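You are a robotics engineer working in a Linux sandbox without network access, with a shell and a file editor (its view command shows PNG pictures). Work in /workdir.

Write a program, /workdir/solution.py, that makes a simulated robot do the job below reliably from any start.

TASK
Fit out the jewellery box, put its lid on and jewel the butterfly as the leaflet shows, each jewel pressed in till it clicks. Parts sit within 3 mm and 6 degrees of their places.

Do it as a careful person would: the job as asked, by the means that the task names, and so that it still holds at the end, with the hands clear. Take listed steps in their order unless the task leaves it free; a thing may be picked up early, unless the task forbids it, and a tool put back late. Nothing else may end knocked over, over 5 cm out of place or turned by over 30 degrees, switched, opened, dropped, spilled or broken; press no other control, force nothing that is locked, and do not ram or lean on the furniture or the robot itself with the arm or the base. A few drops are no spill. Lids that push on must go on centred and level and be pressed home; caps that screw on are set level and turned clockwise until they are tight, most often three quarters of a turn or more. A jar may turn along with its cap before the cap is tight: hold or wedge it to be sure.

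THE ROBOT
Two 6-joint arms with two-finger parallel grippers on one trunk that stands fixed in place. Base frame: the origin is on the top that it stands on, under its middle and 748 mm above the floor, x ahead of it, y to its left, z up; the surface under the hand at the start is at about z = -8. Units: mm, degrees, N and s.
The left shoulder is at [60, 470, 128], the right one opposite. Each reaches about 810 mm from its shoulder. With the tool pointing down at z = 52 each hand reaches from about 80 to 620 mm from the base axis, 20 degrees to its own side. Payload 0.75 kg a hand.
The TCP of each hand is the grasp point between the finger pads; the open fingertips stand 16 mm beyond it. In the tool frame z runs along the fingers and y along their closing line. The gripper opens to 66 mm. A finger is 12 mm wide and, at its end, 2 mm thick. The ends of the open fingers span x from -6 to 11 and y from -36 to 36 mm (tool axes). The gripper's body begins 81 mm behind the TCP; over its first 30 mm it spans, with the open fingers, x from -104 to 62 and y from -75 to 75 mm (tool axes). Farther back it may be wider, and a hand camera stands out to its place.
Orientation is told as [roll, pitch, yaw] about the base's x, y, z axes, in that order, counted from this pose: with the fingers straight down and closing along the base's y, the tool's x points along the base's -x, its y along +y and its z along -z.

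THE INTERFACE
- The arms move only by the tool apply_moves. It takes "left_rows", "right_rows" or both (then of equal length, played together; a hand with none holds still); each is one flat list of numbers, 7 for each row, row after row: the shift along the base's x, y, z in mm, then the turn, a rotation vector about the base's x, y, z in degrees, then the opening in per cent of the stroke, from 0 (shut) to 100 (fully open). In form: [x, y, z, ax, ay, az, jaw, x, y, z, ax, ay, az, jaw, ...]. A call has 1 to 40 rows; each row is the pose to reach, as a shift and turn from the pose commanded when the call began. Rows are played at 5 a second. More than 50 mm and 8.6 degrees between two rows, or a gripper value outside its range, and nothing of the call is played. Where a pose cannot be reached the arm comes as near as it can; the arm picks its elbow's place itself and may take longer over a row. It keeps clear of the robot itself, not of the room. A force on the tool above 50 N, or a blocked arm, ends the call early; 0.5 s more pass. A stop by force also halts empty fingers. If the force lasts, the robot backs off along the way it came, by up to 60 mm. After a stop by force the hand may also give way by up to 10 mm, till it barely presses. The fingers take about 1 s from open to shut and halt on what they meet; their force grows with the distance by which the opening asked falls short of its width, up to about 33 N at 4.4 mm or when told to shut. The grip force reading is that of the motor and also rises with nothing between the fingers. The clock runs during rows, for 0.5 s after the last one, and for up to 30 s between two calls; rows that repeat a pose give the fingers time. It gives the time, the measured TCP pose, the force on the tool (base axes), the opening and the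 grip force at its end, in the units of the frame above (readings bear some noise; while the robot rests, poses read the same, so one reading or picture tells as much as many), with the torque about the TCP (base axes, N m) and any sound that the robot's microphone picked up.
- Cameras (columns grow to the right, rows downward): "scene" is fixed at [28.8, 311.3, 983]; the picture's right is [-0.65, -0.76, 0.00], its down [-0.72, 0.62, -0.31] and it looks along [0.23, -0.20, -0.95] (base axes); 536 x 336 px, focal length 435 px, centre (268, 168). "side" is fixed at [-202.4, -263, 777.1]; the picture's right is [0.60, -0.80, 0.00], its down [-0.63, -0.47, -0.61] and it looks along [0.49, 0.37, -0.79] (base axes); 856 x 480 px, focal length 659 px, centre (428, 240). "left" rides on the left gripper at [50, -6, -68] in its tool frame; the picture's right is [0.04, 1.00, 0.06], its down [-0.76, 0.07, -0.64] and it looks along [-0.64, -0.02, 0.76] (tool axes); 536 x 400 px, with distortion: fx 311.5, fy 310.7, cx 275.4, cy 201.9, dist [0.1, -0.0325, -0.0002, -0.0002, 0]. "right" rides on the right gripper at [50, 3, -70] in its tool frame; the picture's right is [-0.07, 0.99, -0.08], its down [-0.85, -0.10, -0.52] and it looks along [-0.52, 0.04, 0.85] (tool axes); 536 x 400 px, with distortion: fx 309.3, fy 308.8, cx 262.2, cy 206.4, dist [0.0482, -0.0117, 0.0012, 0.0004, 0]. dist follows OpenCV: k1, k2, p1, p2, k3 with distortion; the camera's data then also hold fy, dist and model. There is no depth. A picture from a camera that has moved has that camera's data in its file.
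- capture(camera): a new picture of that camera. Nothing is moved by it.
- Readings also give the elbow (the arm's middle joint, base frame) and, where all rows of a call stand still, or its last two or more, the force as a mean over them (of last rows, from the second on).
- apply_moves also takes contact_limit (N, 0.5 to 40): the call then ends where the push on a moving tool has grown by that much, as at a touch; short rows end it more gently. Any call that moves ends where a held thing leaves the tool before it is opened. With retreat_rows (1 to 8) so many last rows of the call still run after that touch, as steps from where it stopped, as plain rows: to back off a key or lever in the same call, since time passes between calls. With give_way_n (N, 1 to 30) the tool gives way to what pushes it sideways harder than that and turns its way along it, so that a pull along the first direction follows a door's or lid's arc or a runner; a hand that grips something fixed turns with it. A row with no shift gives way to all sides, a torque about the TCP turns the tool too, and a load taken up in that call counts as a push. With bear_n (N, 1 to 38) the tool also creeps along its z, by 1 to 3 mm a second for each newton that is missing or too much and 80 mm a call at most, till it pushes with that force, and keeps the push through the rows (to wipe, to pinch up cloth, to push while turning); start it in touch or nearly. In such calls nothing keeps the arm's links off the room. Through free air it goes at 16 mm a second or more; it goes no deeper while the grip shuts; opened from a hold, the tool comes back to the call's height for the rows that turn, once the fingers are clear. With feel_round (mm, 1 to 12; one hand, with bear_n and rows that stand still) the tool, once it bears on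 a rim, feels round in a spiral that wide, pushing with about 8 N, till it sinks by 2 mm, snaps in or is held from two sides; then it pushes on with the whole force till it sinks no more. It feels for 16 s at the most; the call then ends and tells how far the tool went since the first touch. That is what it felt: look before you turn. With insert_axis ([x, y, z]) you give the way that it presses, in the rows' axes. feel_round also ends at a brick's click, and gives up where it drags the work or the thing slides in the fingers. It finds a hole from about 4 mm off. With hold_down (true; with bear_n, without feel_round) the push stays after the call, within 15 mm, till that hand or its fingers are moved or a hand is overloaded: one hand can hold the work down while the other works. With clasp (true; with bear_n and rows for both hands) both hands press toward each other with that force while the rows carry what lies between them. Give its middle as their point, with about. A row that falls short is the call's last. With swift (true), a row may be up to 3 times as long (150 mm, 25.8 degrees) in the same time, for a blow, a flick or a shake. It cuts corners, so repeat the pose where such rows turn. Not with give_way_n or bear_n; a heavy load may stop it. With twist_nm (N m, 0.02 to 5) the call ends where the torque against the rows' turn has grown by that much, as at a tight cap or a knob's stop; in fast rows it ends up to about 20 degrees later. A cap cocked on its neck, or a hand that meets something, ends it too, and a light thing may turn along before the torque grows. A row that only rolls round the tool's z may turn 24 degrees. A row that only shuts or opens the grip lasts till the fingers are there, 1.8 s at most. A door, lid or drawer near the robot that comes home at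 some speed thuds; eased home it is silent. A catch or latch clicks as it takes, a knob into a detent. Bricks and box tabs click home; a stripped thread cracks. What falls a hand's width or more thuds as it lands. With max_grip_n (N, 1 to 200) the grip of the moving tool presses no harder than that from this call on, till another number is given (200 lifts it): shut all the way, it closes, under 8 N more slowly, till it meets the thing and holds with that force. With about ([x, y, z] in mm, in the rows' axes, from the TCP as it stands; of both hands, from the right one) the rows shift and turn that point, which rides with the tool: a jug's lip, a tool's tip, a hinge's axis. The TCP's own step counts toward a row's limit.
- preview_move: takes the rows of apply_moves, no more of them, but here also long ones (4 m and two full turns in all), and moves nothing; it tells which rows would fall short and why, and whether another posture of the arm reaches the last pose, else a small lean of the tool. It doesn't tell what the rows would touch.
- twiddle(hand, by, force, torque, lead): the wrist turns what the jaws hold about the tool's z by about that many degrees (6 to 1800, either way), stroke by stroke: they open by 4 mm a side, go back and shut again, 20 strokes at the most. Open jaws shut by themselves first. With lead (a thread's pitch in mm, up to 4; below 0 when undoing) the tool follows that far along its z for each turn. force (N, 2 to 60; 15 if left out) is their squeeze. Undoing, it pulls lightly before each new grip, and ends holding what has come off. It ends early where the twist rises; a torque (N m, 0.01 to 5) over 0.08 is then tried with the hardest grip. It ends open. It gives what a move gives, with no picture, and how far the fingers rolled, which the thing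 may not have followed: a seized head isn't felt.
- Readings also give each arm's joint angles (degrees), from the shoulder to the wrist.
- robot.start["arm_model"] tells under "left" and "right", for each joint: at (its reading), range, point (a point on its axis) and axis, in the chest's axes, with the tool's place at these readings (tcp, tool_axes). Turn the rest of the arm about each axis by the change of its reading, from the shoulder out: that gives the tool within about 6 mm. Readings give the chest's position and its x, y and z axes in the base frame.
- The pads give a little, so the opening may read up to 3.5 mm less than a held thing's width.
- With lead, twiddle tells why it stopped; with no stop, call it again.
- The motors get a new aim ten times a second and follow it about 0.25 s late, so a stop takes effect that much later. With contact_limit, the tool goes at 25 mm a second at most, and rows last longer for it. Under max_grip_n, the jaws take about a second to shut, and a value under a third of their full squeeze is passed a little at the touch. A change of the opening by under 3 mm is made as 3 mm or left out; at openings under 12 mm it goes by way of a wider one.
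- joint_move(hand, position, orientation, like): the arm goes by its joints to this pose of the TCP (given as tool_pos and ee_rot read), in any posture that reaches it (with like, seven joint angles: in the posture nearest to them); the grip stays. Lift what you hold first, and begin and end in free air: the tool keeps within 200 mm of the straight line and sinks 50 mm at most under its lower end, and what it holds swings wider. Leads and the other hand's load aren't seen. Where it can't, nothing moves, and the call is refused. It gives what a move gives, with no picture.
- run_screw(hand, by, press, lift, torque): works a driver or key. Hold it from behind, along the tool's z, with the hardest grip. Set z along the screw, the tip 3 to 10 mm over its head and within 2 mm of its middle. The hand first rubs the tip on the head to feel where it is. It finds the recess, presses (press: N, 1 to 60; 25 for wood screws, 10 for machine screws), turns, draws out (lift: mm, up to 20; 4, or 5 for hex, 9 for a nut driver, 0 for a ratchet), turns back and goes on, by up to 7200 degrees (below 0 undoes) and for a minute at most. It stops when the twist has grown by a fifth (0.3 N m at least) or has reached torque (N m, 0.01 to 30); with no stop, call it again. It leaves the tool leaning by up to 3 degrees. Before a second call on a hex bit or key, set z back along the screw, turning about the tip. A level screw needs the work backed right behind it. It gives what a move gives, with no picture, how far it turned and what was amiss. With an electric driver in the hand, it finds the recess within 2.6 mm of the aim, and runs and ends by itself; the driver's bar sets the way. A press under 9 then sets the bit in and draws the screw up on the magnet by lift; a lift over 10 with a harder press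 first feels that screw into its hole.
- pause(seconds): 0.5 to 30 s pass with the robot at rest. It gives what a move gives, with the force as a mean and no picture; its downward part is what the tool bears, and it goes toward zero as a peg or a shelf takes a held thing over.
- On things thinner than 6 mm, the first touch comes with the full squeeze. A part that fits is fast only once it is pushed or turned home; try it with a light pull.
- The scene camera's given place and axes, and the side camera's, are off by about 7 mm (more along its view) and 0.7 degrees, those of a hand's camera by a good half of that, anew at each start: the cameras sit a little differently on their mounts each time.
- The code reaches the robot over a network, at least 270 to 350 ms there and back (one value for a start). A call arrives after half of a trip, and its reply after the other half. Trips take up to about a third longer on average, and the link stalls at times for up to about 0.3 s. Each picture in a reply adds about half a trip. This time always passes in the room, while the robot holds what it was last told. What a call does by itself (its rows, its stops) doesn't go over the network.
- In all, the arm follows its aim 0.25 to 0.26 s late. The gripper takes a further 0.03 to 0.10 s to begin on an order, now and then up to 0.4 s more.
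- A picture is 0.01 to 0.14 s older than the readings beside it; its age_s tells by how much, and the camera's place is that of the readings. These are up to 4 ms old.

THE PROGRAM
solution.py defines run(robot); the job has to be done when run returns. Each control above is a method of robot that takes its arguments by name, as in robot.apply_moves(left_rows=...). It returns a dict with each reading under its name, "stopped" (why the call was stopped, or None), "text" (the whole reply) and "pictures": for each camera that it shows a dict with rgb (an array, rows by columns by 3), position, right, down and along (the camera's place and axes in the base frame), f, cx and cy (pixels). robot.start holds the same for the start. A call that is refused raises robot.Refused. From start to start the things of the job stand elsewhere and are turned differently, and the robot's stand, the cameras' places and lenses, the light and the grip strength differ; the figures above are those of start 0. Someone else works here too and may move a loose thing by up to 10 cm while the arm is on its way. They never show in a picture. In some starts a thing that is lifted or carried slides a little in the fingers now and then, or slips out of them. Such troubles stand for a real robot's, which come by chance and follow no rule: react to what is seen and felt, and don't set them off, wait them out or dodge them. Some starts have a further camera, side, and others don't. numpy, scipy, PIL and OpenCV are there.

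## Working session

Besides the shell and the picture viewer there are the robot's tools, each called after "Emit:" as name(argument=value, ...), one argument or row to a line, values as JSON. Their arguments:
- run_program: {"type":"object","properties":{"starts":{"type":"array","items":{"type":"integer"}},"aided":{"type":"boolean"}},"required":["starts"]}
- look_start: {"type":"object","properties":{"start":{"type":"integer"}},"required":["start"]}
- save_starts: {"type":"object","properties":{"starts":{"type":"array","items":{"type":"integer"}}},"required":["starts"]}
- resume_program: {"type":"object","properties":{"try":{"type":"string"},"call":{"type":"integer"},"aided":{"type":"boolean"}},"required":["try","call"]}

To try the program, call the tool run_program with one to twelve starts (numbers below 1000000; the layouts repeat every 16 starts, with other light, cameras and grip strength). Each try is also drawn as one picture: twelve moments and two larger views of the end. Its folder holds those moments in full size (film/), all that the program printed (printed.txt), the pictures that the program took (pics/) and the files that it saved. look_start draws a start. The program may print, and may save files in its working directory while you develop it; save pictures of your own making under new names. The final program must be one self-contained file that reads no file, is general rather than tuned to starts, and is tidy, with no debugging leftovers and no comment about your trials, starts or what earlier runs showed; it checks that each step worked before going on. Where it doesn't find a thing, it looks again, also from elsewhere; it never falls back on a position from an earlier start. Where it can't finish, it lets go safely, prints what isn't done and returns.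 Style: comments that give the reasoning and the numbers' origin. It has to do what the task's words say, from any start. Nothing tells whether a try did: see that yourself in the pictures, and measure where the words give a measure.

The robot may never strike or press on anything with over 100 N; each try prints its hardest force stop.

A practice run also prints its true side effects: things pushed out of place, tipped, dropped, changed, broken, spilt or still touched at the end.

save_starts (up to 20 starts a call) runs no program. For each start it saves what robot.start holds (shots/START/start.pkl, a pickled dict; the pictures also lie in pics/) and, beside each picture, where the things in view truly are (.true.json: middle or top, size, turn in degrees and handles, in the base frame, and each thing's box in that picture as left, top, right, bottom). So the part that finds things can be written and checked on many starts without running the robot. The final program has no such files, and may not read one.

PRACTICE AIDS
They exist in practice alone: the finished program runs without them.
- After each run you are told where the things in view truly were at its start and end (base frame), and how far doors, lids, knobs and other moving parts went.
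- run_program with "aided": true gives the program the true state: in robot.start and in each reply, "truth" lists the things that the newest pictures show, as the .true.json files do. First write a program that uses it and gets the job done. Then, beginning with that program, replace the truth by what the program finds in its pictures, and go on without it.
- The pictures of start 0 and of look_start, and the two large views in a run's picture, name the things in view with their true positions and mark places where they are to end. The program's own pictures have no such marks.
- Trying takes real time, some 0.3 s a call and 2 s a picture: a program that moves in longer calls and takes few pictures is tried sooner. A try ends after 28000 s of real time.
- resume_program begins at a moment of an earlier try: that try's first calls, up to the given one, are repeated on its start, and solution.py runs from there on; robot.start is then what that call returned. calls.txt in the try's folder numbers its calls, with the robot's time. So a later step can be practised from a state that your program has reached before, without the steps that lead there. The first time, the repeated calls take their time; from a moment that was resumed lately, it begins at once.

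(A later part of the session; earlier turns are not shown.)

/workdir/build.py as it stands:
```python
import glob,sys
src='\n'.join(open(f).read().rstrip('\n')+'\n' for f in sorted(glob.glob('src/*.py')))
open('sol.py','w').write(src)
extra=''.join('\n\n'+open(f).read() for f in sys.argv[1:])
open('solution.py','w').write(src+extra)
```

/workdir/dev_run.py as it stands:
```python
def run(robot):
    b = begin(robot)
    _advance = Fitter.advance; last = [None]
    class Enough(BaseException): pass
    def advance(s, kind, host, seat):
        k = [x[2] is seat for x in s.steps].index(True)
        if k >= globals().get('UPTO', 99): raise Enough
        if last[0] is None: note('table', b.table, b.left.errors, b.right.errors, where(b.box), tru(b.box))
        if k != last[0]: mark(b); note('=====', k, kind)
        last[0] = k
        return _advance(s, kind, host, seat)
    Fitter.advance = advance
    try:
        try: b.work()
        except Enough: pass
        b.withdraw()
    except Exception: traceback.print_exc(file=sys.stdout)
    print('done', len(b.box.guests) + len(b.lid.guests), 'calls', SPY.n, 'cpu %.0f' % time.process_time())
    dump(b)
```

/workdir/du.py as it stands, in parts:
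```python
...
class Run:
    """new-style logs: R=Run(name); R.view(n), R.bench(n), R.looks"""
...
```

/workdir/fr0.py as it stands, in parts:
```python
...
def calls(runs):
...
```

Emit:
resume_program(
  try="028_start171",
  call=687,
  aided=true,
)

```text
start 171: the program ran to its end; ended at 2584 s after 402 calls; force stops 0; side effects: none; picture: runs/029_start171/film.png
truly, at the start (base frame, mm): walnut jewellery box middle [350.0, 194.0, 23.0], turned -16.0 degrees; butterfly lid middle [277.0, 440.0, 17.0], turned 79.0 degrees; long divider middle [328.0, -57.0, 24.0], turned 88.0 degrees; short divider middle [361.0, -17.0, 24.0], turned 86.0 degrees; short divider middle [391.0, -19.0, 24.0], turned 86.0 degrees; purple ring pad middle [370.0, -126.0, 25.0], turned 166.0 degrees; large teal jewel middle [285.0, -12.0, 14.0], turned 66.0 degrees; large teal jewel middle [282.0, -54.0, 14.0], turned -82.0 degrees; small pink jewel middle [238.0, -94.0, 13.0], turned -73.0 degrees; small pink jewel middle [374.0, 73.0, 8.0], turned -131.0 degrees; small blue jewel middle [243.0, -10.0, 13.0], turned -13.0 degrees; small blue jewel middle [277.0, -138.0, 13.0], turned 98.0 degrees; large purple jewel middle [235.0, -135.0, 14.0], turned -158.0 degrees; large purple jewel middle [246.0, 32.0, 14.0], turned -60.0 degrees; small teal jewel middle [279.0, -96.0, 13.0], turned 105.0 degrees; small teal jewel middle [240.0, -52.0, 13.0], turned -87.0 degrees
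truly, at the end (base frame, mm): walnut jewellery box middle [351.0, 193.0, 23.0], turned -16.0 degrees; butterfly lid middle [352.0, 193.0, 61.0], turned -16.0 degrees; long divider middle [351.0, 193.0, 22.0], turned -16.0 degrees; short divider middle [379.0, 185.0, 22.0], turned -106.0 degrees; short divider middle [323.0, 201.0, 22.0], turned -106.0 degrees; purple ring pad middle [342.0, 167.0, 24.0], turned -15.0 degrees; large teal jewel middle [303.0, 247.0, 63.0], turned 45.0 degrees; large teal jewel middle [422.0, 212.0, 63.0], turned -157.0 degrees; small pink jewel middle [328.0, 221.0, 62.0], turned -44.0 degrees; small pink jewel middle [386.0, 204.0, 62.0], turned 168.0 degrees; small blue jewel middle [410.0, 187.0, 62.0], turned -88.0 degrees; small blue jewel middle [299.0, 219.0, 62.0], turned -83.0 degrees; large purple jewel middle [294.0, 174.0, 63.0], turned 96.0 degrees; large purple jewel middle [390.0, 147.0, 63.0], turned -61.0 degrees; small teal jewel middle [322.0, 185.0, 62.0], turned -166.0 degrees; small teal jewel middle [372.0, 171.0, 62.0], turned 3.0 degrees
the lid is no longer where it was; looking again
done 15 calls 1089 cpu 89
```

```bash
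cd /workdir && head -40 runs/029_start171/notes.txt | cut -c1-190; tail -8 runs/029_start171/notes.txt| cut -c1-190; sed -n 205,240p runs/028_start166/notes.txt | cut -c1-200
```

```text
687 0s table -3.12 [-1.  -0.4  0.3  2.   2.4  0.   4.7  0.4 -1.3 -0.3  0.3  0.3  1.2  0.1  0.4  0.1  0.1  0. ] [ 1.1  0.7 -0.4 -2.1 -2.5 -1.9 -3.7 -1.6  0.7 -0.2 -0.3  0.3  1.3 -0.2  0.4 -0.
687 0s MARK 
687 0s ===== 11 large teal jewel
688 1624s heard: pop
691 1627s inspect left FAILED ['large tea'] [427.9 227.  174.3] y1 t15 TRUE large tea [429 224 176] y-6 t34 
695 1636s inspect left True ['large tea'] [283.8 -55.4  12.2] y-0 t0 TRUE large tea [283 -56  14] y-82 t0 
695 1636s plan left lean 0 at [ 0.   0.  -1.7] cost 15.79 open 34.00 direct 1.8s
700 1659s track jewel 3 True 0.93/62 [ 0.1  0.3  0.  -0.  -0.  -0. ]
702 1662s track jewel 1 True 0.83/68 [-0.   0.2  0.   0.   0.   0. ]
705 1670s lower from [-0.2  0.2  0.1] to [-0.2  0.2  0.1] push 2.80
707 1672s check_hold gap 22.40 0.90/26 [ 0.6  0.1 -0.   0.   0.1  0. ]  slid [ 0.9  0.1 -1.4] [0. 0. 0.] TRUE large tea [283 -56  14] y-82 t0
711 1691s check_hold gap 22.40 0.93/27 [ 0.1 -0.1 -0.3 -0.   0.1 -0. ]  slid [ 0.9 -0.  -1.7] [ 0.   0.2 -0. ] TRUE large tea [422 211 120] y-127 t0
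711 1691s track lid 3 FAILED 0.18/19 [ 3.7  2.2 -0.1 -0.   0.  -4.7]
711 1691s TROUBLE the lid is no longer where it was
717 1701s track lid 4 True 1.00/347 [0.4 0.5 5.2 0.  0.  0.1]
717 1701s locate lid [363.3 204.6  62.6] y-16 t0 TRUE butterfly [364 202  67] y-17 t0
719 1705s check_hold gap 22.40 1.00/29 [ 0. -0.  0. -0.  0. -0.]  slid [ 1.  -0.1 -1.7] [-0.   0.2 -0. ] TRUE large tea [434 222 123] y-158 t0
719 1705s track lid 3 True 1.00/91 [-0.5 -0.5  0.4 -0.  -0.   0. ]
721 1708s check_hold gap 22.40 0.93/27 [ 0.  -0.  -0.   0.  -0.1 -0. ]  slid [ 1.  -0.1 -1.7] [-0.   0.1 -0. ] TRUE large tea [434 222  85] y-157 t0
721 1708s track lid 1 True 1.00/50 [-0.1 -0.2  0.1 -0.  -0.  -0.1]
725 1715s heard: snap
727 1718s lower from [-0.9 -0.5  5.7] to [ 0.1  0.9 -0.9] push 15.10
729 1721s press push 10.60 off [ 0.8 -0.2 -0.8] clicks 1
731 1726s MARK 
731 1726s ===== 4 lid
736 1734s inspect left True ['lid'] [363.3 203.9  63.4] y-16 t0 TRUE butterfly [365 202  67] y-17 t0 off [10.2 12.5  6.   0.2 -0.1 -0.4]
736 1734s plan left lean 0 at [0. 0. 4.] cost 0.08 open 25 direct 0.0s
740 1741s track lid 3 True 0.89/142 [-0.2 -0.1 -0.3 -0.   0.  -0. ]
742 1744s track lid 1 True 0.90/132 [-0.1 -0.1  0.1  0.   0.  -0. ]
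746 1756s lower from [-0.6  0.3  0. ] to [-0.6  0.3  0. ] push 4.90
748 1757s check_hold gap 12.90 0.91/109 [-0.1  0.1 -0.   0.  -0.2  0.1]  slid [ 0.3  0.1 -0.1] [ 0.  -0.1  0.1] TRUE butterfly [364 202  67] y-17 t0
751 1763s check_hold gap 12.90 0.92/110 [ 0. -0. -0.  0. -0. -0.]  slid [ 0.3  0.1 -0.1] [ 0.  -0.1  0.1] TRUE butterfly [351 193 114] y-16 t0
753 1767s check_hold gap 12.90 0.92/110 [-0. -0.  0. -0. -0. -0.]  slid [ 0.3  0.1 -0.1] [ 0.  -0.1  0.1] TRUE butterfly [350 192  75] y-16 t1
761 1783s lower from [ 0.3 -0.4  6.5] to [-0.3  0.1 -0.1] push 11.80
767 1792s press push 31.30 off [ 0.1  0.2 -0.1] clicks 0
774 1806s inspect left True ['lid'] [350.1 194.7  57.2] y-16 t0 TRUE butterfly [352 193  61] y-16 t0 off [-0.1  0.  -0.1 -0.  -0.   0.1]
774 1806s MARK 
774 1806s ===== 11 large teal jewel
778 1812s track lid 3 True 0.92/206 [ 0.1  0.2  0.3 -0.  -0.   0. ]
778 1812s in_host 0.96/117 [-0.1  0.2 -0.7 -0.  -0.  -0. ]
1076 2557s press push 11.60 off [ 0.4 -0.4 -1.2] clicks 1
1083 2568s track lid 3 True 1.00/177 [ 0.9  0.  -0.1  0.   0.   0.1]
1083 2568s in_host 0.96/124 [-0.2  0.   0.2 -0.  -0.   0. ]
1083 2568s inspect left True ['large pur'] [293.3 175.4  62.1] y-15 t0 TRUE large pur [294 174  63] y96 t0 off [-0.2  0.   0.2 -0.  -0.   0. ]
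1083 2568s MARK 
1083 2568s ===== 4 lid
1087 2574s inspect left True ['lid'] [349.9 194.7  57.5] y-15 t0 TRUE butterfly [352 193  61] y-16 t0 off [-0.7 -0.2  0.1 -0.1 -0.1  0.1]
1089 2584s MARK end
649 1506s in_host 1.00/90 [ 0.1  0.2 -0.5 -0.   0.   0. ]
649 1506s inspect left True ['small blu'] [252.8 185.6  59. ] y151 t0 TRUE small blu [254 187  59] y-147 t0 off [ 0.1  0.2 -0.5 -0.   0.   0. ]
649 1506s MARK 
649 1506s ===== 10 small blue jewel
654 1521s inspect right True ['small blu'] [ 259.  -189.3    3.8] y-83 t47 TRUE small blu [ 263 -188    3] y-81 t44 
654 1521s plan right lean -25 at [ 0.9  0.  -1.9] cost 8.36 open 28.00 VIA TABLE 1.8s
658 1535s track jewel 3 True 0.90/54 [-0.3 -0.1  0.  -0.  -0.  -0.2]
660 1538s track jewel 1 True 0.91/53 [-0.1 -0.  -0.  -0.   0.  -0. ]
664 1549s lower from [-0.  -1.   0.2] to [-0.  -1.   0.2] push 5.20
666 1551s check_hold gap 16.30 0.65/24 [-0.6  0.1  0.   0.  -0.  -0. ] UNSEEN slid [ 0.8  0.  -0.2] [0.  0.1 0. ] TRUE small blu [ 263 -189    3] y-82 t43
670 1566s check_hold gap 16.30 0.71/25 [-1.  -0.2 -0.1 -0.  -0.1  0. ]  slid [-0.2 -0.2 -0.3] [-0. -0.  0.] TRUE small blu [141 -43  29] y137 t4
675 1576s lower from [0.3 0.2 6.7] to [-1.   0.8  0.4] push 17.00
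683 1598s inspect left FAILED ['small blu'] [139.2 -41.7   5.7] y120 t1 TRUE small blu [178   0   4] y139 t180 
689 1616s inspect right True ['large tea', 'large pur'] [ 198.1 -211.3    5. ] y-180 t180 TRUE large pur [ 202 -210    5] y123 t180 
693 1628s inspect right FAILED ['small pin', 'small tea', 'small blu', 'large tea', 'large pur'] [ 265.8 -275.1   10.4] y0 t0 TRUE large pur [ 202 -210    5] y123 t180 
697 1640s inspect right FAILED ['small pin', 'small tea', 'small blu', 'large tea', 'large pur'] [ 302.1 -290.4   10.4] y0 t0 TRUE large pur [ 202 -210    5] y123 t180 
701 1652s inspect right FAILED ['small pin', 'small tea', 'small blu', 'large tea', 'large pur'] [ 348.5 -264.2   10.4] y0 t0 TRUE large pur [ 202 -210    5] y123 t180 
706 1674s inspect left FAILED ['small pin', 'small tea', 'small blu', 'large tea', 'large pur'] [487.6 177.4  10.4] y0 t0 TRUE small tea [340 170  59] y-1 t0 
710 1688s inspect left FAILED ['small pin', 'small tea', 'small blu', 'large tea', 'large pur'] [475.5  24.2  10.4] y0 t0 TRUE small pin [326 136  59] y-81 t0 
749 1795s take_stock board [289.1 -80.4  -5. ] y-93 t0 [223  13]1 [263 -35]1 [260 -78]1 [ 198 -211]2 [513 168]1 [560 108]2 [568 184]2 [177   0]5 [513 128]1 [  11 -361]5 [304 -79]5 [321 199]5 [336 -41]
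753 1803s inspect left True ['small pin', 'small tea', 'small blu'] [176.7   0.2   3.5] y180 t180 TRUE small blu [178   0   4] y139 t180 
753 1803s plan left lean 135 at [-2.  0.  2.] cost 25.73 open 28.00 VIA TABLE 2.5s
756 1819s TROUBLE the left arm fell short: out of reach
766 1838s track lid 4 True 1.00/437 [-0.  -0.1  0.1 -0.  -0.   0. ]
766 1838s locate lid [308.9 166.8  55. ] y151 t0 TRUE butterfly [309 168  57] y152 t0
770 1846s inspect left True ['small pin', 'small tea', 'small blu'] [176.3  -0.1   3.5] y-180 t180 TRUE small blu [178   0   4] y139 t180 
770 1846s plan left lean 135 at [-2.  0.  2.] cost 25.59 open 28.00 VIA TABLE 2.5s
774 1862s track jewel 3 True 0.87/71 [ 2.2 -0.9  0.1 -0.  -0.   0.1]
776 1865s track jewel 1 True 0.82/67 [ 0.4  0.3  0.  -0.  -0.  -0. ]
778 1870s lower from [-0.6 -0.8  0.5] to [-0.6 -0.8  0.5] push 4.70
780 1872s check_hold gap 16.30 0.79/49 [-0.2  0.1 -0.2 -0.  -0.2  0. ]  slid [-0.   0.1 -0.6] [-0.  -0.1  0. ] TRUE small blu [178   1   4] y139 t180
783 1881s check_hold gap 16.30 0.78/49 [ 0.  -0.  -0.1 -0.   0.1  0. ]  slid [ 0.   0.1 -0.7] [-0.1  0.   0. ] TRUE small blu [142  -2  33] y128 t99
790 1895s lower from [0.3 1.7 7.9] to [ 1.1  1.  -2. ] push 14.90
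798 1911s inspect left True ['small blu'] [139.6  -3.2   3.3] y20 t91 TRUE small blu [142  -4   3] y117 t93 
798 1911s plan right lean 85 at [-4.   0.  -0.3] cost 18.67 open 28.00 VIA TABLE 3.6s
803 1933s track jewel 3 True 0.80/53 [-0.2 -0.6  0.   0.  -0.   0.4]
```

```bash
cd /workdir && export OMP_NUM_THREADS=1 && python3 build.py dev_log.py dev_run.py && python3 - <<'EOF'
import du,numpy as np
R=du.Run('028_start166')
for n in (754,755,756,757):
    c=R.calls[n] if isinstance(R.calls,dict) else [c for c in R.calls if c['n']==n][0]
    print(n,c['tag'][:4],[k for k in c['args']], c['r']['left_joint angles'], c['r']['left_tool_pos'])
    if n==756: print(c['r']['text'][:600])
for n in range(671,683):
    try: c=R.calls[n] if isinstance(R.calls,dict) else [c for c in R.calls if c['n']==n][0]
    except Exception: continue
    print(n,c['tag'][:3], c['r']['right_tool_pos'], c['r']['right_finger_gap'], c['r']['right_wrist_force'])
EOF
sed -n 295,312p runs/028_start166/notes.txt | cut -c1-200
```

```text
754 ['swing', 'travel', 'pick', 'carry'] ['left_rows'] [94.4, 36.8, 0.0, 69.2, -43.1, 93.7, 116.0] [160.2, -2.4, 113.7]
755 ['jaws', 'pick', 'carry', 'advance'] ['left_rows'] [94.4, 36.8, 0.0, 69.2, -43.2, 93.5, 116.0] [160.5, -2.7, 113.6]
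756 ['glide', 'pick', 'carry', 'advance'] ['left_rows'] [94.4, 41.6, 0.0, 72.2, -43.1, 87.7, 121.3] [160.0, -6.1, 55.6]
time_s: 1819.4
left_tool_pos: [160.0, -6.1, 55.6]
left_ee_rot: [-0.4, -46.9, 16.8]
left_wrist_force: [-1.3, 0.5, 3.5]
left_ft_torque: [0.25, -0.23, 0.21]
left_finger_gap: 27.9
left_grasp_force: 0.0
left_joint angles: [94.4, 41.6, 0.0, 72.2, -43.1, 87.7, 121.3]
left_elbow: [40.7, 227.1, 313.1]
left hand out of reach, approached as far as the arm can: row 10 (row 10: the arm would meet the robot's body; short by 3.0 mm and 0.0 degrees)
right_tool_pos: [307.1, -540.4, 231.1]
right_ee_rot: [-1.2, -2.0, 3.2]
right_wrist_force: [1.5, 0.0, -5.6]
right_ft_torque: [0.04, -0.18, 0.02]
right_finger_gap: 
757 ['glide', 'travel', 'recover', 'work'] ['left_rows'] [90.9, 37.0, 0.0, 68.0, -44.7, 91.7, 113.0] [193.2, -7.6, 118.9]
671 ['glide', 'set_down', 'carry'] [143.4, -41.9, 23.0] 16.3 [1.1, 3.1, 4.9]
672 ['glide', 'lower', 'set_down'] [143.7, -41.7, 20.0] 16.3 [2.1, 2.0, 4.5]
673 ['glide', 'lower', 'set_down'] [143.2, -41.2, 17.5] 16.3 [1.5, 2.4, 5.0]
674 ['glide', 'lower', 'set_down'] [143.2, -41.0, 16.6] 16.3 [2.7, 3.0, 10.4]
675 ['glide', 'lower', 'set_down'] [143.4, -40.7, 16.6] 16.3 [1.4, -5.7, 17.0]
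676 ['bear', 'set_down', 'carry'] [142.5, -40.3, 17.0] 16.3 [-2.2, -4.6, -2.2]
677 ['jaws', 'let_go', 'set_down'] [142.8, -40.6, 16.8] 28.2 [0.2, -2.5, -3.0]
678 ['glide', 'let_go', 'set_down'] [142.0, -38.5, 112.6] 28.2 [-0.3, 0.0, -7.9]
679 ['swing', 'travel', 'park'] [306.5, -540.9, 232.9] 28.2 [0.9, 0.7, -6.5]
680 ['swing', 'travel', 'look_at'] [306.5, -540.9, 233.0] 28.2 [-1.2, 0.2, -7.2]
945 2251s check_hold gap 22.20 0.85/44 [ 0.3  0.   0.  -0.   0.1 -0. ]  slid [-0.6  0.  -1.2] [-0.   0.3 -0. ] TRUE large tea [262 -77  10] y115 t0
948 2263s check_hold gap 22.20 0.62/33 [-0.1 -0.   0.2 -0.   0.2 -0. ] UNSEEN slid [-0.6  0.  -1.2] [-0.   0.3 -0. ] TRUE large tea [346 106 114] y-93 t0
948 2263s track lid 3 True 1.00/54 [-0.3 -0.5 -0.2 -0.   0.   0.3]
950 2266s check_hold gap 22.20 0.64/34 [ 0.  -0.1  0.1 -0.   0.3 -0. ] UNSEEN slid [-0.6  0.  -1.2] [-0.   0.3 -0. ] TRUE large tea [346 107  75] y-93 t0
950 2266s track lid 1 True 1.00/44 [ 0.3  0.2 -0.   0.  -0.  -0.2]
958 2282s lower from [-0.6  0.1  7. ] to [-0.9  0.   4. ] push 19.60
961 2288s check_hold gap 22.20 0.62/33 [-0.1  0.   0.2 -0.   0.2 -0. ] UNSEEN slid [-0.6  0.  -1.2] [-0.   0.3 -0. ] TRUE large tea [346 105 115] y-93 t0
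961 2288s track lid 3 True 1.00/52 [-0.2 -0.3 -0.2 -0.   0.   0.1]
963 2291s check_hold gap 22.20 0.62/33 [-0.  -0.1  0.3 -0.   0.3 -0. ] UNSEEN slid [-0.6  0.  -1.2] [-0.   0.3 -0. ] TRUE large tea [346 105  75] y-93 t0
963 2291s track lid 1 True 1.00/40 [ 0.2  0.2  0.1 -0.  -0.   0.1]
963 2291s TROUBLE the jewel has shifted in the fingers
966 2299s check_hold gap 22.20 0.72/38 [ 0.2 -0.2 -0.8 -0.   0.2  0. ]  slid [-0.5 -0.1 -2. ] [-0.   0.5 -0. ] TRUE large tea [190  86  32] y-20 t0
971 2309s lower from [ 0.2 -0.2  7. ] to [-0.1  0.8  0.8] push 16.20
981 2326s track lid 4 True 1.00/405 [ 0.3 -0.4  0.1 -0.   0.   0.1]
981 2326s locate lid [308.9 166.8  55. ] y152 t0 TRUE butterfly [310 168  57] y152 t0
985 2334s inspect left True ['large tea'] [191.1  86.    4.8] y0 t0 TRUE large tea [191  87   5] y-20 t0 
985 2334s plan left lean 0 at [ 0.   0.  -1.7] cost 0.00 open 34.00 direct 0.8s
989 2344s track jewel 3 True 0.85/57 [-0.3  0.2 -0.  -0.   0.  -0. ]Traceback (most recent call last):
  File "<stdin>", line 10, in <module>
KeyError: 'r'
```

```bash
cd /workdir && python3 build.py && wc -l solution.py && awk 'length>120' solution.py | wc -l && head -40 solution.py && cp solution.py final_v1.py
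```

```text
2094 solution.py
0
"""Fit out the jewellery box, put its lid on and jewel the butterfly.

The arms' readings are off by millimetres and degrees, and the parts have about a millimetre of play. So the program
first calibrates the hand cameras on the fingers, and the arms on pictures of box and lid from all round. Things are
found by fitting the edges of their known shapes to the pictures.

It then goes through the leaflet's steps. In each round it looks at the part that is due and does what that needs
next: turn it upright or hand it over by way of the table, seat it, or push it home. A step is done once its part is
seen in its seat, and a jewel has also clicked. After a mishap it empties the hand and looks again.
"""

import copy
import itertools
import re
from collections import Counter, namedtuple
from functools import partial

import cv2
import numpy as np
from scipy.interpolate import CubicSpline
from scipy.linalg import block_diag
from scipy.optimize import least_squares
from scipy.spatial.transform import Rotation

# ---------------------------------------------------------------------------------------------
# Geometry. Lengths are in mm and angles in degrees; a pose is a 4 x 4 matrix.
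# ---------------------------------------------------------------------------------------------

X, Y, Z = np.eye(3)


def unit(v):
    v = np.asarray(v, float)
    return v / np.maximum(np.linalg.norm(v, axis=-1, keepdims=True), 1e-9)


def norm(v):
    return np.linalg.norm(v, axis=-1)
```

Emit:
run_program(
  starts=[176,177,178,179,181,182,183,185,186,187,188,190],
  aided=false,
)

```text
start 176: the program ran to its end; ended at 2091 s after 908 calls; force stops 0; side effects: none; picture: runs/030_start176/film.png
truly, at the start (base frame, mm): walnut jewellery box middle [338.0, 182.0, 17.0], turned -143.0 degrees; butterfly lid middle [277.0, 400.0, 10.0], turned 4.0 degrees; long divider middle [343.0, -77.0, 17.0], turned 97.0 degrees; short divider middle [368.0, -31.0, 17.0], turned 97.0 degrees; short divider middle [398.0, -28.0, 17.0], turned 97.0 degrees; purple ring pad middle [397.0, -137.0, 18.0], turned -96.0 degrees; large teal jewel middle [246.0, -4.0, 7.0], turned 81.0 degrees; large teal jewel middle [293.0, -40.0, 7.0], turned 119.0 degrees; small pink jewel middle [302.0, -124.0, 7.0], turned -120.0 degrees; small pink jewel middle [256.0, -87.0, 7.0], turned -37.0 degrees; small blue jewel middle [277.0, 46.0, 1.0], turned -121.0 degrees; small blue jewel middle [288.0, 1.0, 7.0], turned -81.0 degrees; large purple jewel middle [221.0, -186.0, 2.0], turned 109.0 degrees; large purple jewel middle [298.0, -82.0, 7.0], turned -164.0 degrees; small teal jewel middle [261.0, -129.0, 7.0], turned -123.0 degrees; small teal jewel middle [307.0, -166.0, 7.0], turned -96.0 degrees
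truly, at the end (base frame, mm): walnut jewellery box middle [339.0, 182.0, 17.0], turned -143.0 degrees; butterfly lid middle [339.0, 182.0, 54.0], turned -143.0 degrees; long divider middle [339.0, 181.0, 16.0], turned -143.0 degrees; short divider middle [316.0, 164.0, 16.0], turned 127.0 degrees; short divider middle [362.0, 199.0, 16.0], turned 127.0 degrees; purple ring pad middle [321.0, 206.0, 17.0], turned 41.0 degrees; large teal jewel middle [412.0, 189.0, 56.0], turned 14.0 degrees; large teal jewel middle [313.0, 114.0, 56.0], turned 142.0 degrees; small pink jewel middle [375.0, 184.0, 56.0], turned -158.0 degrees; small pink jewel middle [327.0, 147.0, 56.0], turned 77.0 degrees; small blue jewel middle [299.0, 138.0, 56.0], turned 22.0 degrees; small blue jewel middle [391.0, 209.0, 56.0], turned 32.0 degrees; large purple jewel middle [279.0, 178.0, 56.0], turned -63.0 degrees; large purple jewel middle [358.0, 239.0, 56.0], turned -22.0 degrees; small teal jewel middle [309.0, 179.0, 56.0], turned 35.0 degrees; small teal jewel middle [350.0, 210.0, 56.0], turned -117.0 degrees
All parts are fitted.

start 177: the program ran to its end; ended at 2399 s after 1028 calls; force stops 0; side effects: none; picture: runs/030_start177/film.png
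truly, at the start (base frame, mm): walnut jewellery box middle [312.0, 174.0, 23.0], turned 175.0 degrees; butterfly lid middle [324.0, 387.0, 16.0], turned -46.0 degrees; long divider middle [306.0, -86.0, 23.0], turned 81.0 degrees; short divider middle [356.0, -48.0, 23.0], turned 86.0 degrees; short divider middle [398.0, -56.0, 23.0], turned 86.0 degrees; purple ring pad middle [389.0, -180.0, 25.0], turned -61.0 degrees; large teal jewel middle [282.0, 41.0, 8.0], turned 176.0 degrees; large teal jewel middle [280.0, -42.0, 13.0], turned 167.0 degrees; small pink jewel middle [165.0, -134.0, 7.0], turned 116.0 degrees; small pink jewel middle [327.0, 40.0, 8.0], turned -40.0 degrees; small blue jewel middle [274.0, -126.0, 13.0], turned 117.0 degrees; small blue jewel middle [297.0, -198.0, 8.0], turned 60.0 degrees; large purple jewel middle [248.0, -192.0, 8.0], turned -47.0 degrees; large purple jewel middle [277.0, -84.0, 13.0], turned 26.0 degrees; small teal jewel middle [238.0, -39.0, 13.0], turned 108.0 degrees; small teal jewel middle [414.0, -56.0, 8.0], turned 24.0 degrees
truly, at the end (base frame, mm): walnut jewellery box middle [316.0, 174.0, 23.0], turned 175.0 degrees; butterfly lid middle [317.0, 173.0, 60.0], turned 175.0 degrees; long divider middle [316.0, 173.0, 22.0], turned 175.0 degrees; short divider middle [345.0, 171.0, 22.0], turned -95.0 degrees; short divider middle [287.0, 176.0, 22.0], turned -95.0 degrees; purple ring pad middle [318.0, 202.0, 23.0], turned -6.0 degrees; large teal jewel middle [375.0, 129.0, 62.0], turned 66.0 degrees; large teal jewel middle [251.0, 140.0, 62.0], turned 132.0 degrees; small pink jewel middle [345.0, 150.0, 62.0], turned -74.0 degrees; small pink jewel middle [285.0, 155.0, 62.0], turned 74.0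 degrees; small blue jewel middle [374.0, 157.0, 62.0], turned 23.0 degrees; small blue jewel middle [258.0, 168.0, 62.0], turned -20.0 degrees; large purple jewel middle [369.0, 202.0, 62.0], turned 69.0 degrees; large purple jewel middle [270.0, 211.0, 62.0], turned -84.0 degrees; small teal jewel middle [292.0, 191.0, 62.0], turned -152.0 degrees; small teal jewel middle [344.0, 186.0, 62.0], turned -131.0 degrees
All parts are fitted.

start 178: the program ran to its end; ended at 3081 s after 1367 calls; force stops 0; side effects: none; picture: runs/030_start178/film.png
truly, at the start (base frame, mm): walnut jewellery box middle [218.0, 207.0, 23.0], turned -175.0 degrees; butterfly lid middle [275.0, 429.0, 17.0], turned 66.0 degrees; long divider middle [292.0, -86.0, 23.0], turned 92.0 degrees; short divider middle [321.0, -43.0, 23.0], turned 92.0 degrees; short divider middle [351.0, -42.0, 23.0], turned 92.0 degrees; purple ring pad middle [358.0, -176.0, 25.0], turned -74.0 degrees; large teal jewel middle [306.0, 49.0, 8.0], turned -93.0 degrees; large teal jewel middle [208.0, -174.0, 14.0], turned 151.0 degrees; small pink jewel middle [243.0, -4.0, 13.0], turned -138.0 degrees; small pink jewel middle [248.0, -130.0, 13.0], turned 55.0 degrees; small blue jewel middle [353.0, 50.0, 8.0], turned 170.0 degrees; small blue jewel middle [275.0, -242.0, 7.0], turned 15.0 degrees; large purple jewel middle [246.0, -88.0, 14.0], turned -151.0 degrees; large purple jewel middle [212.0, 42.0, 8.0], turned -27.0 degrees; small teal jewel middle [206.0, -132.0, 13.0], turned -20.0 degrees; small teal jewel middle [204.0, -90.0, 13.0], turned 64.0 degrees
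truly, at the end (base frame, mm): walnut jewellery box middle [218.0, 207.0, 23.0], turned -175.0 degrees; butterfly lid middle [218.0, 206.0, 61.0], turned -175.0 degrees; long divider middle [217.0, 206.0, 22.0], turned -175.0 degrees; short divider middle [246.0, 209.0, 22.0], turned 95.0 degrees; short divider middle [189.0, 204.0, 22.0], turned 95.0 degrees; purple ring pad middle [214.0, 236.0, 24.0], turned 5.0 degrees; large teal jewel middle [159.0, 163.0, 63.0], turned 92.0 degrees; large teal jewel middle [124.0, 48.0, 10.0], turned 74.0 degrees; small pink jewel middle [250.0, 188.0, 62.0], turned -163.0 degrees; small pink jewel middle [190.0, 184.0, 62.0], turned 64.0 degrees; small blue jewel middle [161.0, 191.0, 62.0], turned -110.0 degrees; small blue jewel middle [277.0, 201.0, 62.0], turned 19.0 degrees; large purple jewel middle [246.0, -88.0, 14.0], turned -151.0 degrees; large purple jewel middle [212.0, 42.0, 8.0], turned -27.0 degrees; small teal jewel middle [243.0, 224.0, 62.0], turned 155.0 degrees; small teal jewel middle [191.0, 220.0, 62.0], turned 99.0 degrees
Not fitted: large teal jewel, large purple jewel, large purple jewel

start 179: the program ran to its end; ended at 2351 s after 930 calls; force stops 0; side effects: none; picture: runs/030_start179/film.png
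truly, at the start (base frame, mm): walnut jewellery box middle [291.0, 21.0, 19.0], turned -154.0 degrees; butterfly lid middle [212.0, 249.0, 12.0], turned -12.0 degrees; long divider middle [323.0, -256.0, 19.0], turned 95.0 degrees; short divider middle [349.0, -211.0, 19.0], turned 95.0 degrees; short divider middle [378.0, -209.0, 19.0], turned 95.0 degrees; purple ring pad middle [377.0, -304.0, 21.0], turned 97.0 degrees; large teal jewel middle [229.0, -129.0, 4.0], turned 102.0 degrees; large teal jewel middle [277.0, -260.0, 9.0], turned -87.0 degrees; small pink jewel middle [231.0, -223.0, 9.0], turned 17.0 degrees; small pink jewel middle [239.0, -306.0, 9.0], turned 93.0 degrees; small blue jewel middle [269.0, -177.0, 9.0], turned 46.0 degrees; small blue jewel middle [285.0, -344.0, 9.0], turned 178.0 degrees; large purple jewel middle [243.0, -348.0, 9.0], turned 152.0 degrees; large purple jewel middle [273.0, -219.0, 9.0], turned 146.0 degrees; small teal jewel middle [281.0, -302.0, 9.0], turned 4.0 degrees; small teal jewel middle [235.0, -264.0, 9.0], turned 104.0 degrees
truly, at the end (base frame, mm): walnut jewellery box middle [292.0, 23.0, 19.0], turned -154.0 degrees; butterfly lid middle [293.0, 23.0, 56.0], turned -154.0 degrees; long divider middle [292.0, 23.0, 18.0], turned -154.0 degrees; short divider middle [266.0, 11.0, 18.0], turned -64.0 degrees; short divider middle [318.0, 36.0, 18.0], turned -64.0 degrees; purple ring pad middle [279.0, 48.0, 19.0], turned -153.0 degrees; large teal jewel middle [365.0, 15.0, 58.0], turned -87.0 degrees; large teal jewel middle [253.0, -39.0, 58.0], turned 59.0 degrees; small pink jewel middle [274.0, -8.0, 58.0], turned -76.0 degrees; small pink jewel middle [328.0, 18.0, 58.0], turned -31.0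 degrees; small blue jewel middle [245.0, -12.0, 58.0], turned 132.0 degrees; small blue jewel middle [349.0, 39.0, 58.0], turned -95.0 degrees; large purple jewel middle [323.0, 75.0, 58.0], turned 14.0 degrees; large purple jewel middle [233.0, 31.0, 58.0], turned 158.0 degrees; small teal jewel middle [309.0, 48.0, 58.0], turned 75.0 degrees; small teal jewel middle [262.0, 26.0, 58.0], turned 175.0 degrees
All parts are fitted.

start 181: the program ran to its end; ended at 1875 s after 834 calls; force stops 0; side effects: none; picture: runs/030_start181/film.png
truly, at the start (base frame, mm): walnut jewellery box middle [219.0, 3.0, 16.0], turned 91.0 degrees; butterfly lid middle [222.0, 268.0, 10.0], turned -76.0 degrees; long divider middle [295.0, -300.0, 16.0], turned 85.0 degrees; short divider middle [328.0, -260.0, 16.0], turned 85.0 degrees; short divider middle [348.0, -263.0, 16.0], turned 86.0 degrees; purple ring pad middle [344.0, -388.0, 18.0], turned 41.0 degrees; large teal jewel middle [211.0, -176.0, 1.0], turned 92.0 degrees; large teal jewel middle [249.0, -296.0, 7.0], turned -151.0 degrees; small pink jewel middle [203.0, -334.0, 6.0], turned 103.0 degrees; small pink jewel middle [293.0, -156.0, 1.0], turned -77.0 degrees; small blue jewel middle [207.0, -292.0, 6.0], turned 124.0 degrees; small blue jewel middle [242.0, -379.0, 6.0], turned -168.0 degrees; large purple jewel middle [200.0, -376.0, 7.0], turned 13.0 degrees; large purple jewel middle [252.0, -254.0, 7.0], turned 44.0 degrees; small teal jewel middle [211.0, -250.0, 6.0], turned 167.0 degrees; small teal jewel middle [245.0, -338.0, 6.0], turned 80.0 degrees
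truly, at the end (base frame, mm): walnut jewellery box middle [220.0, 7.0, 16.0], turned 91.0 degrees; butterfly lid middle [221.0, 8.0, 54.0], turned 91.0 degrees; long divider middle [221.0, 7.0, 15.0], turned 91.0 degrees; short divider middle [221.0, -22.0, 15.0], turned -179.0 degrees; short divider middle [220.0, 36.0, 15.0], turned -179.0 degrees; purple ring pad middle [251.0, 6.0, 17.0], turned -88.0 degrees; large teal jewel middle [181.0, 69.0, 56.0], turned 139.0 degrees; large teal jewel middle [185.0, -55.0, 56.0], turned -15.0 degrees; small pink jewel middle [200.0, 37.0, 55.0], turned 164.0 degrees; small pink jewel middle [202.0, -23.0, 55.0], turned 135.0 degrees; small blue jewel middle [210.0, 65.0, 55.0], turned -40.0 degrees; small blue jewel middle [212.0, -51.0, 55.0], turned 88.0 degrees; large purple jewel middle [256.0, -42.0, 56.0], turned -122.0 degrees; large purple jewel middle [254.0, 58.0, 56.0], turned 166.0 degrees; small teal jewel middle [236.0, 34.0, 55.0], turned 168.0 degrees; small teal jewel middle [238.0, -18.0, 55.0], turned -98.0 degrees
All parts are fitted.

start 182: the program ran to its end; ended at 2496 s after 1078 calls; force stops 0; side effects: none; picture: runs/030_start182/film.png
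truly, at the start (base frame, mm): walnut jewellery box middle [309.0, 168.0, 20.0], turned 152.0 degrees; butterfly lid middle [287.0, 452.0, 13.0], turned -54.0 degrees; long divider middle [309.0, -76.0, 20.0], turned 87.0 degrees; short divider middle [341.0, -36.0, 20.0], turned 87.0 degrees; short divider middle [371.0, -38.0, 20.0], turned 87.0 degrees; purple ring pad middle [357.0, -196.0, 18.0], turned -40.0 degrees; large teal jewel middle [265.0, -32.0, 10.0], turned 88.0 degrees; large teal jewel middle [263.0, -74.0, 10.0], turned 115.0 degrees; small pink jewel middle [261.0, -116.0, 10.0], turned -97.0 degrees; small pink jewel middle [290.0, 55.0, 4.0], turned -116.0 degrees; small blue jewel middle [223.0, -30.0, 10.0], turned -132.0 degrees; small blue jewel middle [263.0, -185.0, 3.0], turned -83.0 degrees; large purple jewel middle [202.0, -211.0, 5.0], turned 149.0 degrees; large purple jewel middle [226.0, 12.0, 10.0], turned -141.0 degrees; small teal jewel middle [219.0, -113.0, 10.0], turned 147.0 degrees; small teal jewel middle [397.0, 52.0, 4.0], turned -180.0 degrees
truly, at the end (base frame, mm): walnut jewellery box middle [311.0, 167.0, 20.0], turned 152.0 degrees; butterfly lid middle [311.0, 167.0, 57.0], turned 152.0 degrees; long divider middle [311.0, 167.0, 19.0], turned 152.0 degrees; short divider middle [285.0, 180.0, 19.0], turned 61.0 degrees; short divider middle [337.0, 153.0, 19.0], turned -118.0 degrees; purple ring pad middle [324.0, 193.0, 20.0], turned -27.0 degrees; large teal jewel middle [239.0, 163.0, 59.0], turned -15.0 degrees; large teal jewel middle [348.0, 104.0, 59.0], turned 100.0 degrees; small pink jewel middle [328.0, 135.0, 59.0], turned 160.0 degrees; small pink jewel middle [275.0, 163.0, 59.0],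 turned -160.0 degrees; small blue jewel middle [255.0, 185.0, 59.0], turned -22.0 degrees; small blue jewel middle [357.0, 130.0, 59.0], turned 121.0 degrees; large purple jewel middle [371.0, 173.0, 59.0], turned 21.0 degrees; large purple jewel middle [283.0, 220.0, 59.0], turned 26.0 degrees; small teal jewel middle [342.0, 169.0, 59.0], turned -3.0 degrees; small teal jewel middle [296.0, 193.0, 59.0], turned -164.0 degrees
All parts are fitted.

start 183: the program ran to its end; ended at 2036 s after 879 calls; force stops 0; side effects: none; picture: runs/030_start183/film.png
truly, at the start (base frame, mm): walnut jewellery box middle [297.0, 223.0, 20.0], turned 91.0 degrees; butterfly lid middle [263.0, 436.0, 13.0], turned -168.0 degrees; long divider middle [274.0, -89.0, 20.0], turned 95.0 degrees; short divider middle [300.0, -44.0, 20.0], turned 95.0 degrees; short divider middle [330.0, -42.0, 20.0], turned 95.0 degrees; purple ring pad middle [352.0, -182.0, 21.0], turned 48.0 degrees; large teal jewel middle [193.0, -180.0, 10.0], turned -32.0 degrees; large teal jewel middle [228.0, -93.0, 10.0], turned -164.0 degrees; small pink jewel middle [186.0, -97.0, 10.0], turned -144.0 degrees; small pink jewel middle [309.0, 54.0, 4.0], turned -131.0 degrees; small blue jewel middle [203.0, 45.0, 4.0], turned 141.0 degrees; small blue jewel middle [231.0, -135.0, 10.0], turned -140.0 degrees; large purple jewel middle [178.0, -13.0, 10.0], turned 166.0 degrees; large purple jewel middle [163.0, 37.0, 5.0], turned -177.0 degrees; small teal jewel middle [190.0, -139.0, 10.0], turned -64.0 degrees; small teal jewel middle [235.0, -177.0, 10.0], turned 41.0 degrees
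truly, at the end (base frame, mm): walnut jewellery box middle [299.0, 223.0, 20.0], turned 91.0 degrees; butterfly lid middle [299.0, 223.0, 57.0], turned 91.0 degrees; long divider middle [299.0, 223.0, 19.0], turned -89.0 degrees; short divider middle [300.0, 194.0, 19.0], turned -179.0 degrees; short divider middle [299.0, 252.0, 19.0], turned 1.0 degrees; purple ring pad middle [327.0, 223.0, 20.0], turned -87.0 degrees; large teal jewel middle [262.0, 161.0, 59.0], turned -167.0 degrees; large teal jewel middle [261.0, 285.0, 59.0], turned -133.0 degrees; small pink jewel middle [280.0, 193.0, 59.0], turned -38.0 degrees; small pink jewel middle [279.0, 253.0, 59.0], turned -115.0 degrees; small blue jewel middle [289.0, 281.0, 59.0], turned 52.0 degrees; small blue jewel middle [290.0, 165.0, 59.0], turned 100.0 degrees; large purple jewel middle [333.0, 274.0, 59.0], turned -148.0 degrees; large purple jewel middle [334.0, 174.0, 59.0], turned 63.0 degrees; small teal jewel middle [316.0, 197.0, 59.0], turned 91.0 degrees; small teal jewel middle [315.0, 249.0, 59.0], turned 117.0 degrees
All parts are fitted.

start 185: the program ran to its end; ended at 2142 s after 931 calls; force stops 0; side effects: none; picture: runs/030_start185/film.png
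truly, at the start (base frame, mm): walnut jewellery box middle [348.0, 143.0, 18.0], turned -179.0 degrees; butterfly lid middle [345.0, 353.0, 11.0], turned 56.0 degrees; long divider middle [332.0, -59.0, 18.0], turned 86.0 degrees; short divider middle [365.0, -19.0, 18.0], turned 86.0 degrees; short divider middle [407.0, -16.0, 18.0], turned 85.0 degrees; purple ring pad middle [374.0, -128.0, 20.0], turned 63.0 degrees; large teal jewel middle [289.0, -14.0, 9.0], turned 126.0 degrees; large teal jewel middle [286.0, -56.0, 9.0], turned 59.0 degrees; small pink jewel middle [186.0, -114.0, 3.0], turned -8.0 degrees; small pink jewel middle [284.0, -98.0, 8.0], turned 144.0 degrees; small blue jewel middle [244.0, -53.0, 8.0], turned 3.0 degrees; small blue jewel middle [343.0, -194.0, 3.0], turned -178.0 degrees; large purple jewel middle [239.0, -137.0, 9.0], turned 164.0 degrees; large purple jewel middle [250.0, 30.0, 9.0], turned -175.0 degrees; small teal jewel middle [292.0, 28.0, 8.0], turned 17.0 degrees; small teal jewel middle [247.0, -11.0, 8.0], turned -35.0 degrees
truly, at the end (base frame, mm): walnut jewellery box middle [287.0, 139.0, 18.0], turned -179.0 degrees; butterfly lid middle [287.0, 138.0, 55.0], turned -179.0 degrees; long divider middle [287.0, 139.0, 17.0], turned -179.0 degrees; short divider middle [257.0, 138.0, 17.0], turned 91.0 degrees; short divider middle [316.0, 140.0, 17.0], turned -89.0 degrees; purple ring pad middle [285.0, 166.0, 18.0], turned 1.0 degrees; large teal jewel middle [226.0, 99.0, 58.0], turned -82.0 degrees; large teal jewel middle [350.0, 102.0, 58.0], turned -59.0 degrees; small pink jewel middle [318.0, 119.0, 57.0], turned -6.0 degrees; small pink jewel middle [258.0, 118.0, 57.0], turned -140.0 degrees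; small blue jewel middle [345.0, 130.0, 57.0], turned 95.0 degrees; small blue jewel middle [229.0, 127.0, 57.0], turned -56.0 degrees; large purple jewel middle [336.0, 174.0, 58.0], turned 135.0 degrees; large purple jewel middle [236.0, 171.0, 58.0], turned 82.0 degrees; small teal jewel middle [313.0, 155.0, 57.0], turned -56.0 degrees; small teal jewel middle [261.0, 154.0, 57.0], turned 72.0 degrees
All parts are fitted.

start 186: the program ran to its end; ended at 2136 s after 922 calls; force stops 0; side effects: none; picture: runs/030_start186/film.png
truly, at the start (base frame, mm): walnut jewellery box middle [213.0, 184.0, 24.0], turned -85.0 degrees; butterfly lid middle [285.0, 423.0, 18.0], turned -106.0 degrees; long divider middle [294.0, -84.0, 24.0], turned 86.0 degrees; short divider middle [326.0, -44.0, 24.0], turned 88.0 degrees; short divider middle [356.0, -45.0, 24.0], turned 88.0 degrees; purple ring pad middle [332.0, -142.0, 26.0], turned -178.0 degrees; large teal jewel middle [167.0, 32.0, 10.0], turned -16.0 degrees; large teal jewel middle [296.0, 49.0, 10.0], turned -174.0 degrees; small pink jewel middle [290.0, -232.0, 8.0], turned -163.0 degrees; small pink jewel middle [250.0, 39.0, 9.0], turned -36.0 degrees; small blue jewel middle [247.0, -125.0, 14.0], turned -124.0 degrees; small blue jewel middle [206.0, -81.0, 14.0], turned -5.0 degrees; large purple jewel middle [203.0, -165.0, 15.0], turned 110.0 degrees; large purple jewel middle [250.0, -41.0, 15.0], turned 21.0 degrees; small teal jewel middle [208.0, -39.0, 14.0], turned 71.0 degrees; small teal jewel middle [245.0, -167.0, 14.0], turned -23.0 degrees
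truly, at the end (base frame, mm): walnut jewellery box middle [213.0, 183.0, 24.0], turned -85.0 degrees; butterfly lid middle [214.0, 183.0, 62.0], turned -85.0 degrees; long divider middle [213.0, 183.0, 23.0], turned -85.0 degrees; short divider middle [211.0, 212.0, 23.0], turned -175.0 degrees; short divider middle [216.0, 154.0, 23.0], turned -175.0 degrees; purple ring pad middle [184.0, 181.0, 25.0], turned -86.0 degrees; large teal jewel middle [246.0, 249.0, 64.0], turned 48.0 degrees; large teal jewel middle [257.0, 125.0, 64.0], turned -80.0 degrees; small pink jewel middle [231.0, 215.0, 63.0], turned 42.0 degrees; small pink jewel middle [236.0, 155.0, 63.0], turned -168.0 degrees; small blue jewel middle [218.0, 242.0, 63.0], turned -39.0 degrees; small blue jewel middle [229.0, 127.0, 63.0], turned 104.0 degrees; large purple jewel middle [184.0, 131.0, 64.0], turned -96.0 degrees; large purple jewel middle [175.0, 230.0, 64.0], turned 100.0 degrees; small teal jewel middle [200.0, 156.0, 63.0], turned -91.0 degrees; small teal jewel middle [195.0, 208.0, 63.0], turned -4.0 degrees
All parts are fitted.

start 187: the program ran to its end; ended at 1839 s after 805 calls; force stops 0; side effects: none; picture: runs/030_start187/film.png
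truly, at the start (base frame, mm): walnut jewellery box middle [350.0, 194.0, 23.0], turned -16.0 degrees; butterfly lid middle [277.0, 440.0, 17.0], turned 79.0 degrees; long divider middle [328.0, -57.0, 24.0], turned 88.0 degrees; short divider middle [361.0, -17.0, 24.0], turned 86.0 degrees; short divider middle [391.0, -19.0, 24.0], turned 86.0 degrees; purple ring pad middle [370.0, -126.0, 25.0], turned 166.0 degrees; large teal jewel middle [285.0, -12.0, 14.0], turned 66.0 degrees; large teal jewel middle [282.0, -54.0, 14.0], turned -82.0 degrees; small pink jewel middle [238.0, -94.0, 13.0], turned -73.0 degrees; small pink jewel middle [374.0, 73.0, 8.0], turned -131.0 degrees; small blue jewel middle [243.0, -10.0, 13.0], turned -13.0 degrees; small blue jewel middle [277.0, -138.0, 13.0], turned 98.0 degrees; large purple jewel middle [235.0, -135.0, 14.0], turned -158.0 degrees; large purple jewel middle [246.0, 32.0, 14.0], turned -60.0 degrees; small teal jewel middle [279.0, -96.0, 13.0], turned 105.0 degrees; small teal jewel middle [240.0, -52.0, 13.0], turned -87.0 degrees
truly, at the end (base frame, mm): walnut jewellery box middle [352.0, 192.0, 23.0], turned -16.0 degrees; butterfly lid middle [353.0, 191.0, 61.0], turned -16.0 degrees; long divider middle [352.0, 192.0, 22.0], turned -16.0 degrees; short divider middle [380.0, 184.0, 22.0], turned -106.0 degrees; short divider middle [325.0, 200.0, 22.0], turned -106.0 degrees; purple ring pad middle [345.0, 165.0, 24.0], turned -15.0 degrees; large teal jewel middle [304.0, 245.0, 63.0], turned 21.0 degrees; large teal jewel middle [423.0, 211.0, 63.0], turned 158.0 degrees; small pink jewel middle [329.0, 219.0, 62.0], turned -44.0 degrees; small pink jewel middle [387.0, 202.0, 62.0], turned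 169.0 degrees; small blue jewel middle [411.0, 185.0, 62.0], turned -164.0 degrees; small blue jewel middle [300.0, 217.0, 62.0], turned 129.0 degrees; large purple jewel middle [391.0, 145.0, 63.0], turned 69.0 degrees; large purple jewel middle [295.0, 173.0, 63.0], turned -16.0 degrees; small teal jewel middle [323.0, 183.0, 62.0], turned 151.0 degrees; small teal jewel middle [373.0, 169.0, 62.0], turned -72.0 degrees
All parts are fitted.

start 188: the program ran to its end; ended at 1732 s after 745 calls; force stops 0; side effects: none; picture: runs/030_start188/film.png
truly, at the start (base frame, mm): walnut jewellery box middle [266.0, 6.0, 17.0], turned 172.0 degrees; butterfly lid middle [245.0, 264.0, 11.0], turned 120.0 degrees; long divider middle [331.0, -241.0, 17.0], turned 91.0 degrees; short divider middle [360.0, -198.0, 17.0], turned 91.0 degrees; short divider middle [401.0, -206.0, 17.0], turned 90.0 degrees; purple ring pad middle [379.0, -306.0, 19.0], turned 18.0 degrees; large teal jewel middle [241.0, -159.0, 8.0], turned -161.0 degrees; large teal jewel middle [246.0, -327.0, 8.0], turned -145.0 degrees; small pink jewel middle [245.0, -285.0, 7.0], turned -70.0 degrees; small pink jewel middle [283.0, -158.0, 7.0], turned 36.0 degrees; small blue jewel middle [220.0, -114.0, 2.0], turned -27.0 degrees; small blue jewel middle [300.0, -353.0, 2.0], turned -14.0 degrees; large purple jewel middle [285.0, -242.0, 8.0], turned 58.0 degrees; large purple jewel middle [275.0, -114.0, 3.0], turned -162.0 degrees; small teal jewel middle [287.0, -284.0, 7.0], turned 168.0 degrees; small teal jewel middle [390.0, -110.0, 2.0], turned 115.0 degrees
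truly, at the end (base frame, mm): walnut jewellery box middle [267.0, 10.0, 17.0], turned 172.0 degrees; butterfly lid middle [268.0, 11.0, 55.0], turned 172.0 degrees; long divider middle [268.0, 10.0, 16.0], turned 171.0 degrees; short divider middle [239.0, 15.0, 16.0], turned 82.0 degrees; short divider middle [296.0, 7.0, 16.0], turned -98.0 degrees; purple ring pad middle [272.0, 39.0, 18.0], turned -5.0 degrees; large teal jewel middle [201.0, -17.0, 57.0], turned 70.0 degrees; large teal jewel middle [324.0, -36.0, 57.0], turned 176.0 degrees; small pink jewel middle [295.0, -13.0, 56.0], turned 102.0 degrees; small pink jewel middle [236.0, -4.0, 56.0], turned -122.0 degrees; small blue jewel middle [210.0, 10.0, 56.0], turned 160.0 degrees; small blue jewel middle [324.0, -7.0, 56.0], turned 68.0 degrees; large purple jewel middle [323.0, 37.0, 57.0], turned -50.0 degrees; large purple jewel middle [224.0, 52.0, 57.0], turned -14.0 degrees; small teal jewel middle [296.0, 23.0, 56.0], turned -2.0 degrees; small teal jewel middle [245.0, 31.0, 56.0], turned 152.0 degrees
All parts are fitted.

start 190: the program ran to its end; ended at 2015 s after 913 calls; force stops 0; side effects: none; picture: runs/030_start190/film.png
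truly, at the start (base frame, mm): walnut jewellery box middle [274.0, 239.0, 22.0], turned -85.0 degrees; butterfly lid middle [312.0, 539.0, 15.0], turned -177.0 degrees; long divider middle [289.0, -22.0, 22.0], turned 84.0 degrees; short divider middle [334.0, 8.0, 22.0], turned 86.0 degrees; short divider middle [353.0, 13.0, 22.0], turned 84.0 degrees; purple ring pad middle [348.0, -122.0, 23.0], turned -148.0 degrees; large teal jewel middle [210.0, 70.0, 12.0], turned -63.0 degrees; large teal jewel middle [243.0, -18.0, 12.0], turned -89.0 degrees; small pink jewel middle [202.0, -13.0, 12.0], turned -6.0 degrees; small pink jewel middle [263.0, 110.0, 7.0], turned -6.0 degrees; small blue jewel middle [239.0, -59.0, 12.0], turned 144.0 degrees; small blue jewel middle [291.0, -161.0, 7.0], turned 66.0 degrees; large purple jewel middle [205.0, -125.0, 7.0], turned -115.0 degrees; large purple jewel middle [248.0, 24.0, 12.0], turned -11.0 degrees; small teal jewel middle [197.0, -55.0, 12.0], turned -147.0 degrees; small teal jewel middle [206.0, 28.0, 12.0], turned 38.0 degrees
truly, at the end (base frame, mm): walnut jewellery box middle [275.0, 238.0, 22.0], turned -85.0 degrees; butterfly lid middle [276.0, 238.0, 59.0], turned -85.0 degrees; long divider middle [275.0, 238.0, 21.0], turned -85.0 degrees; short divider middle [273.0, 267.0, 21.0], turned 5.0 degrees; short divider middle [278.0, 209.0, 21.0], turned 5.0 degrees; purple ring pad middle [247.0, 237.0, 22.0], turned -89.0 degrees; large teal jewel middle [308.0, 304.0, 61.0], turned 62.0 degrees; large teal jewel middle [319.0, 180.0, 61.0], turned -53.0 degrees; small pink jewel middle [293.0, 270.0, 61.0], turned 135.0 degrees; small pink jewel middle [298.0, 210.0, 61.0], turned -1.0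 degrees; small blue jewel middle [291.0, 182.0, 61.0], turned 150.0 degrees; small blue jewel middle [280.0, 297.0, 61.0], turned 58.0 degrees; large purple jewel middle [237.0, 285.0, 61.0], turned -140.0 degrees; large purple jewel middle [246.0, 186.0, 61.0], turned -50.0 degrees; small teal jewel middle [257.0, 263.0, 61.0], turned 23.0 degrees; small teal jewel middle [262.0, 211.0, 61.0], turned 30.0 degrees
All parts are fitted.
```

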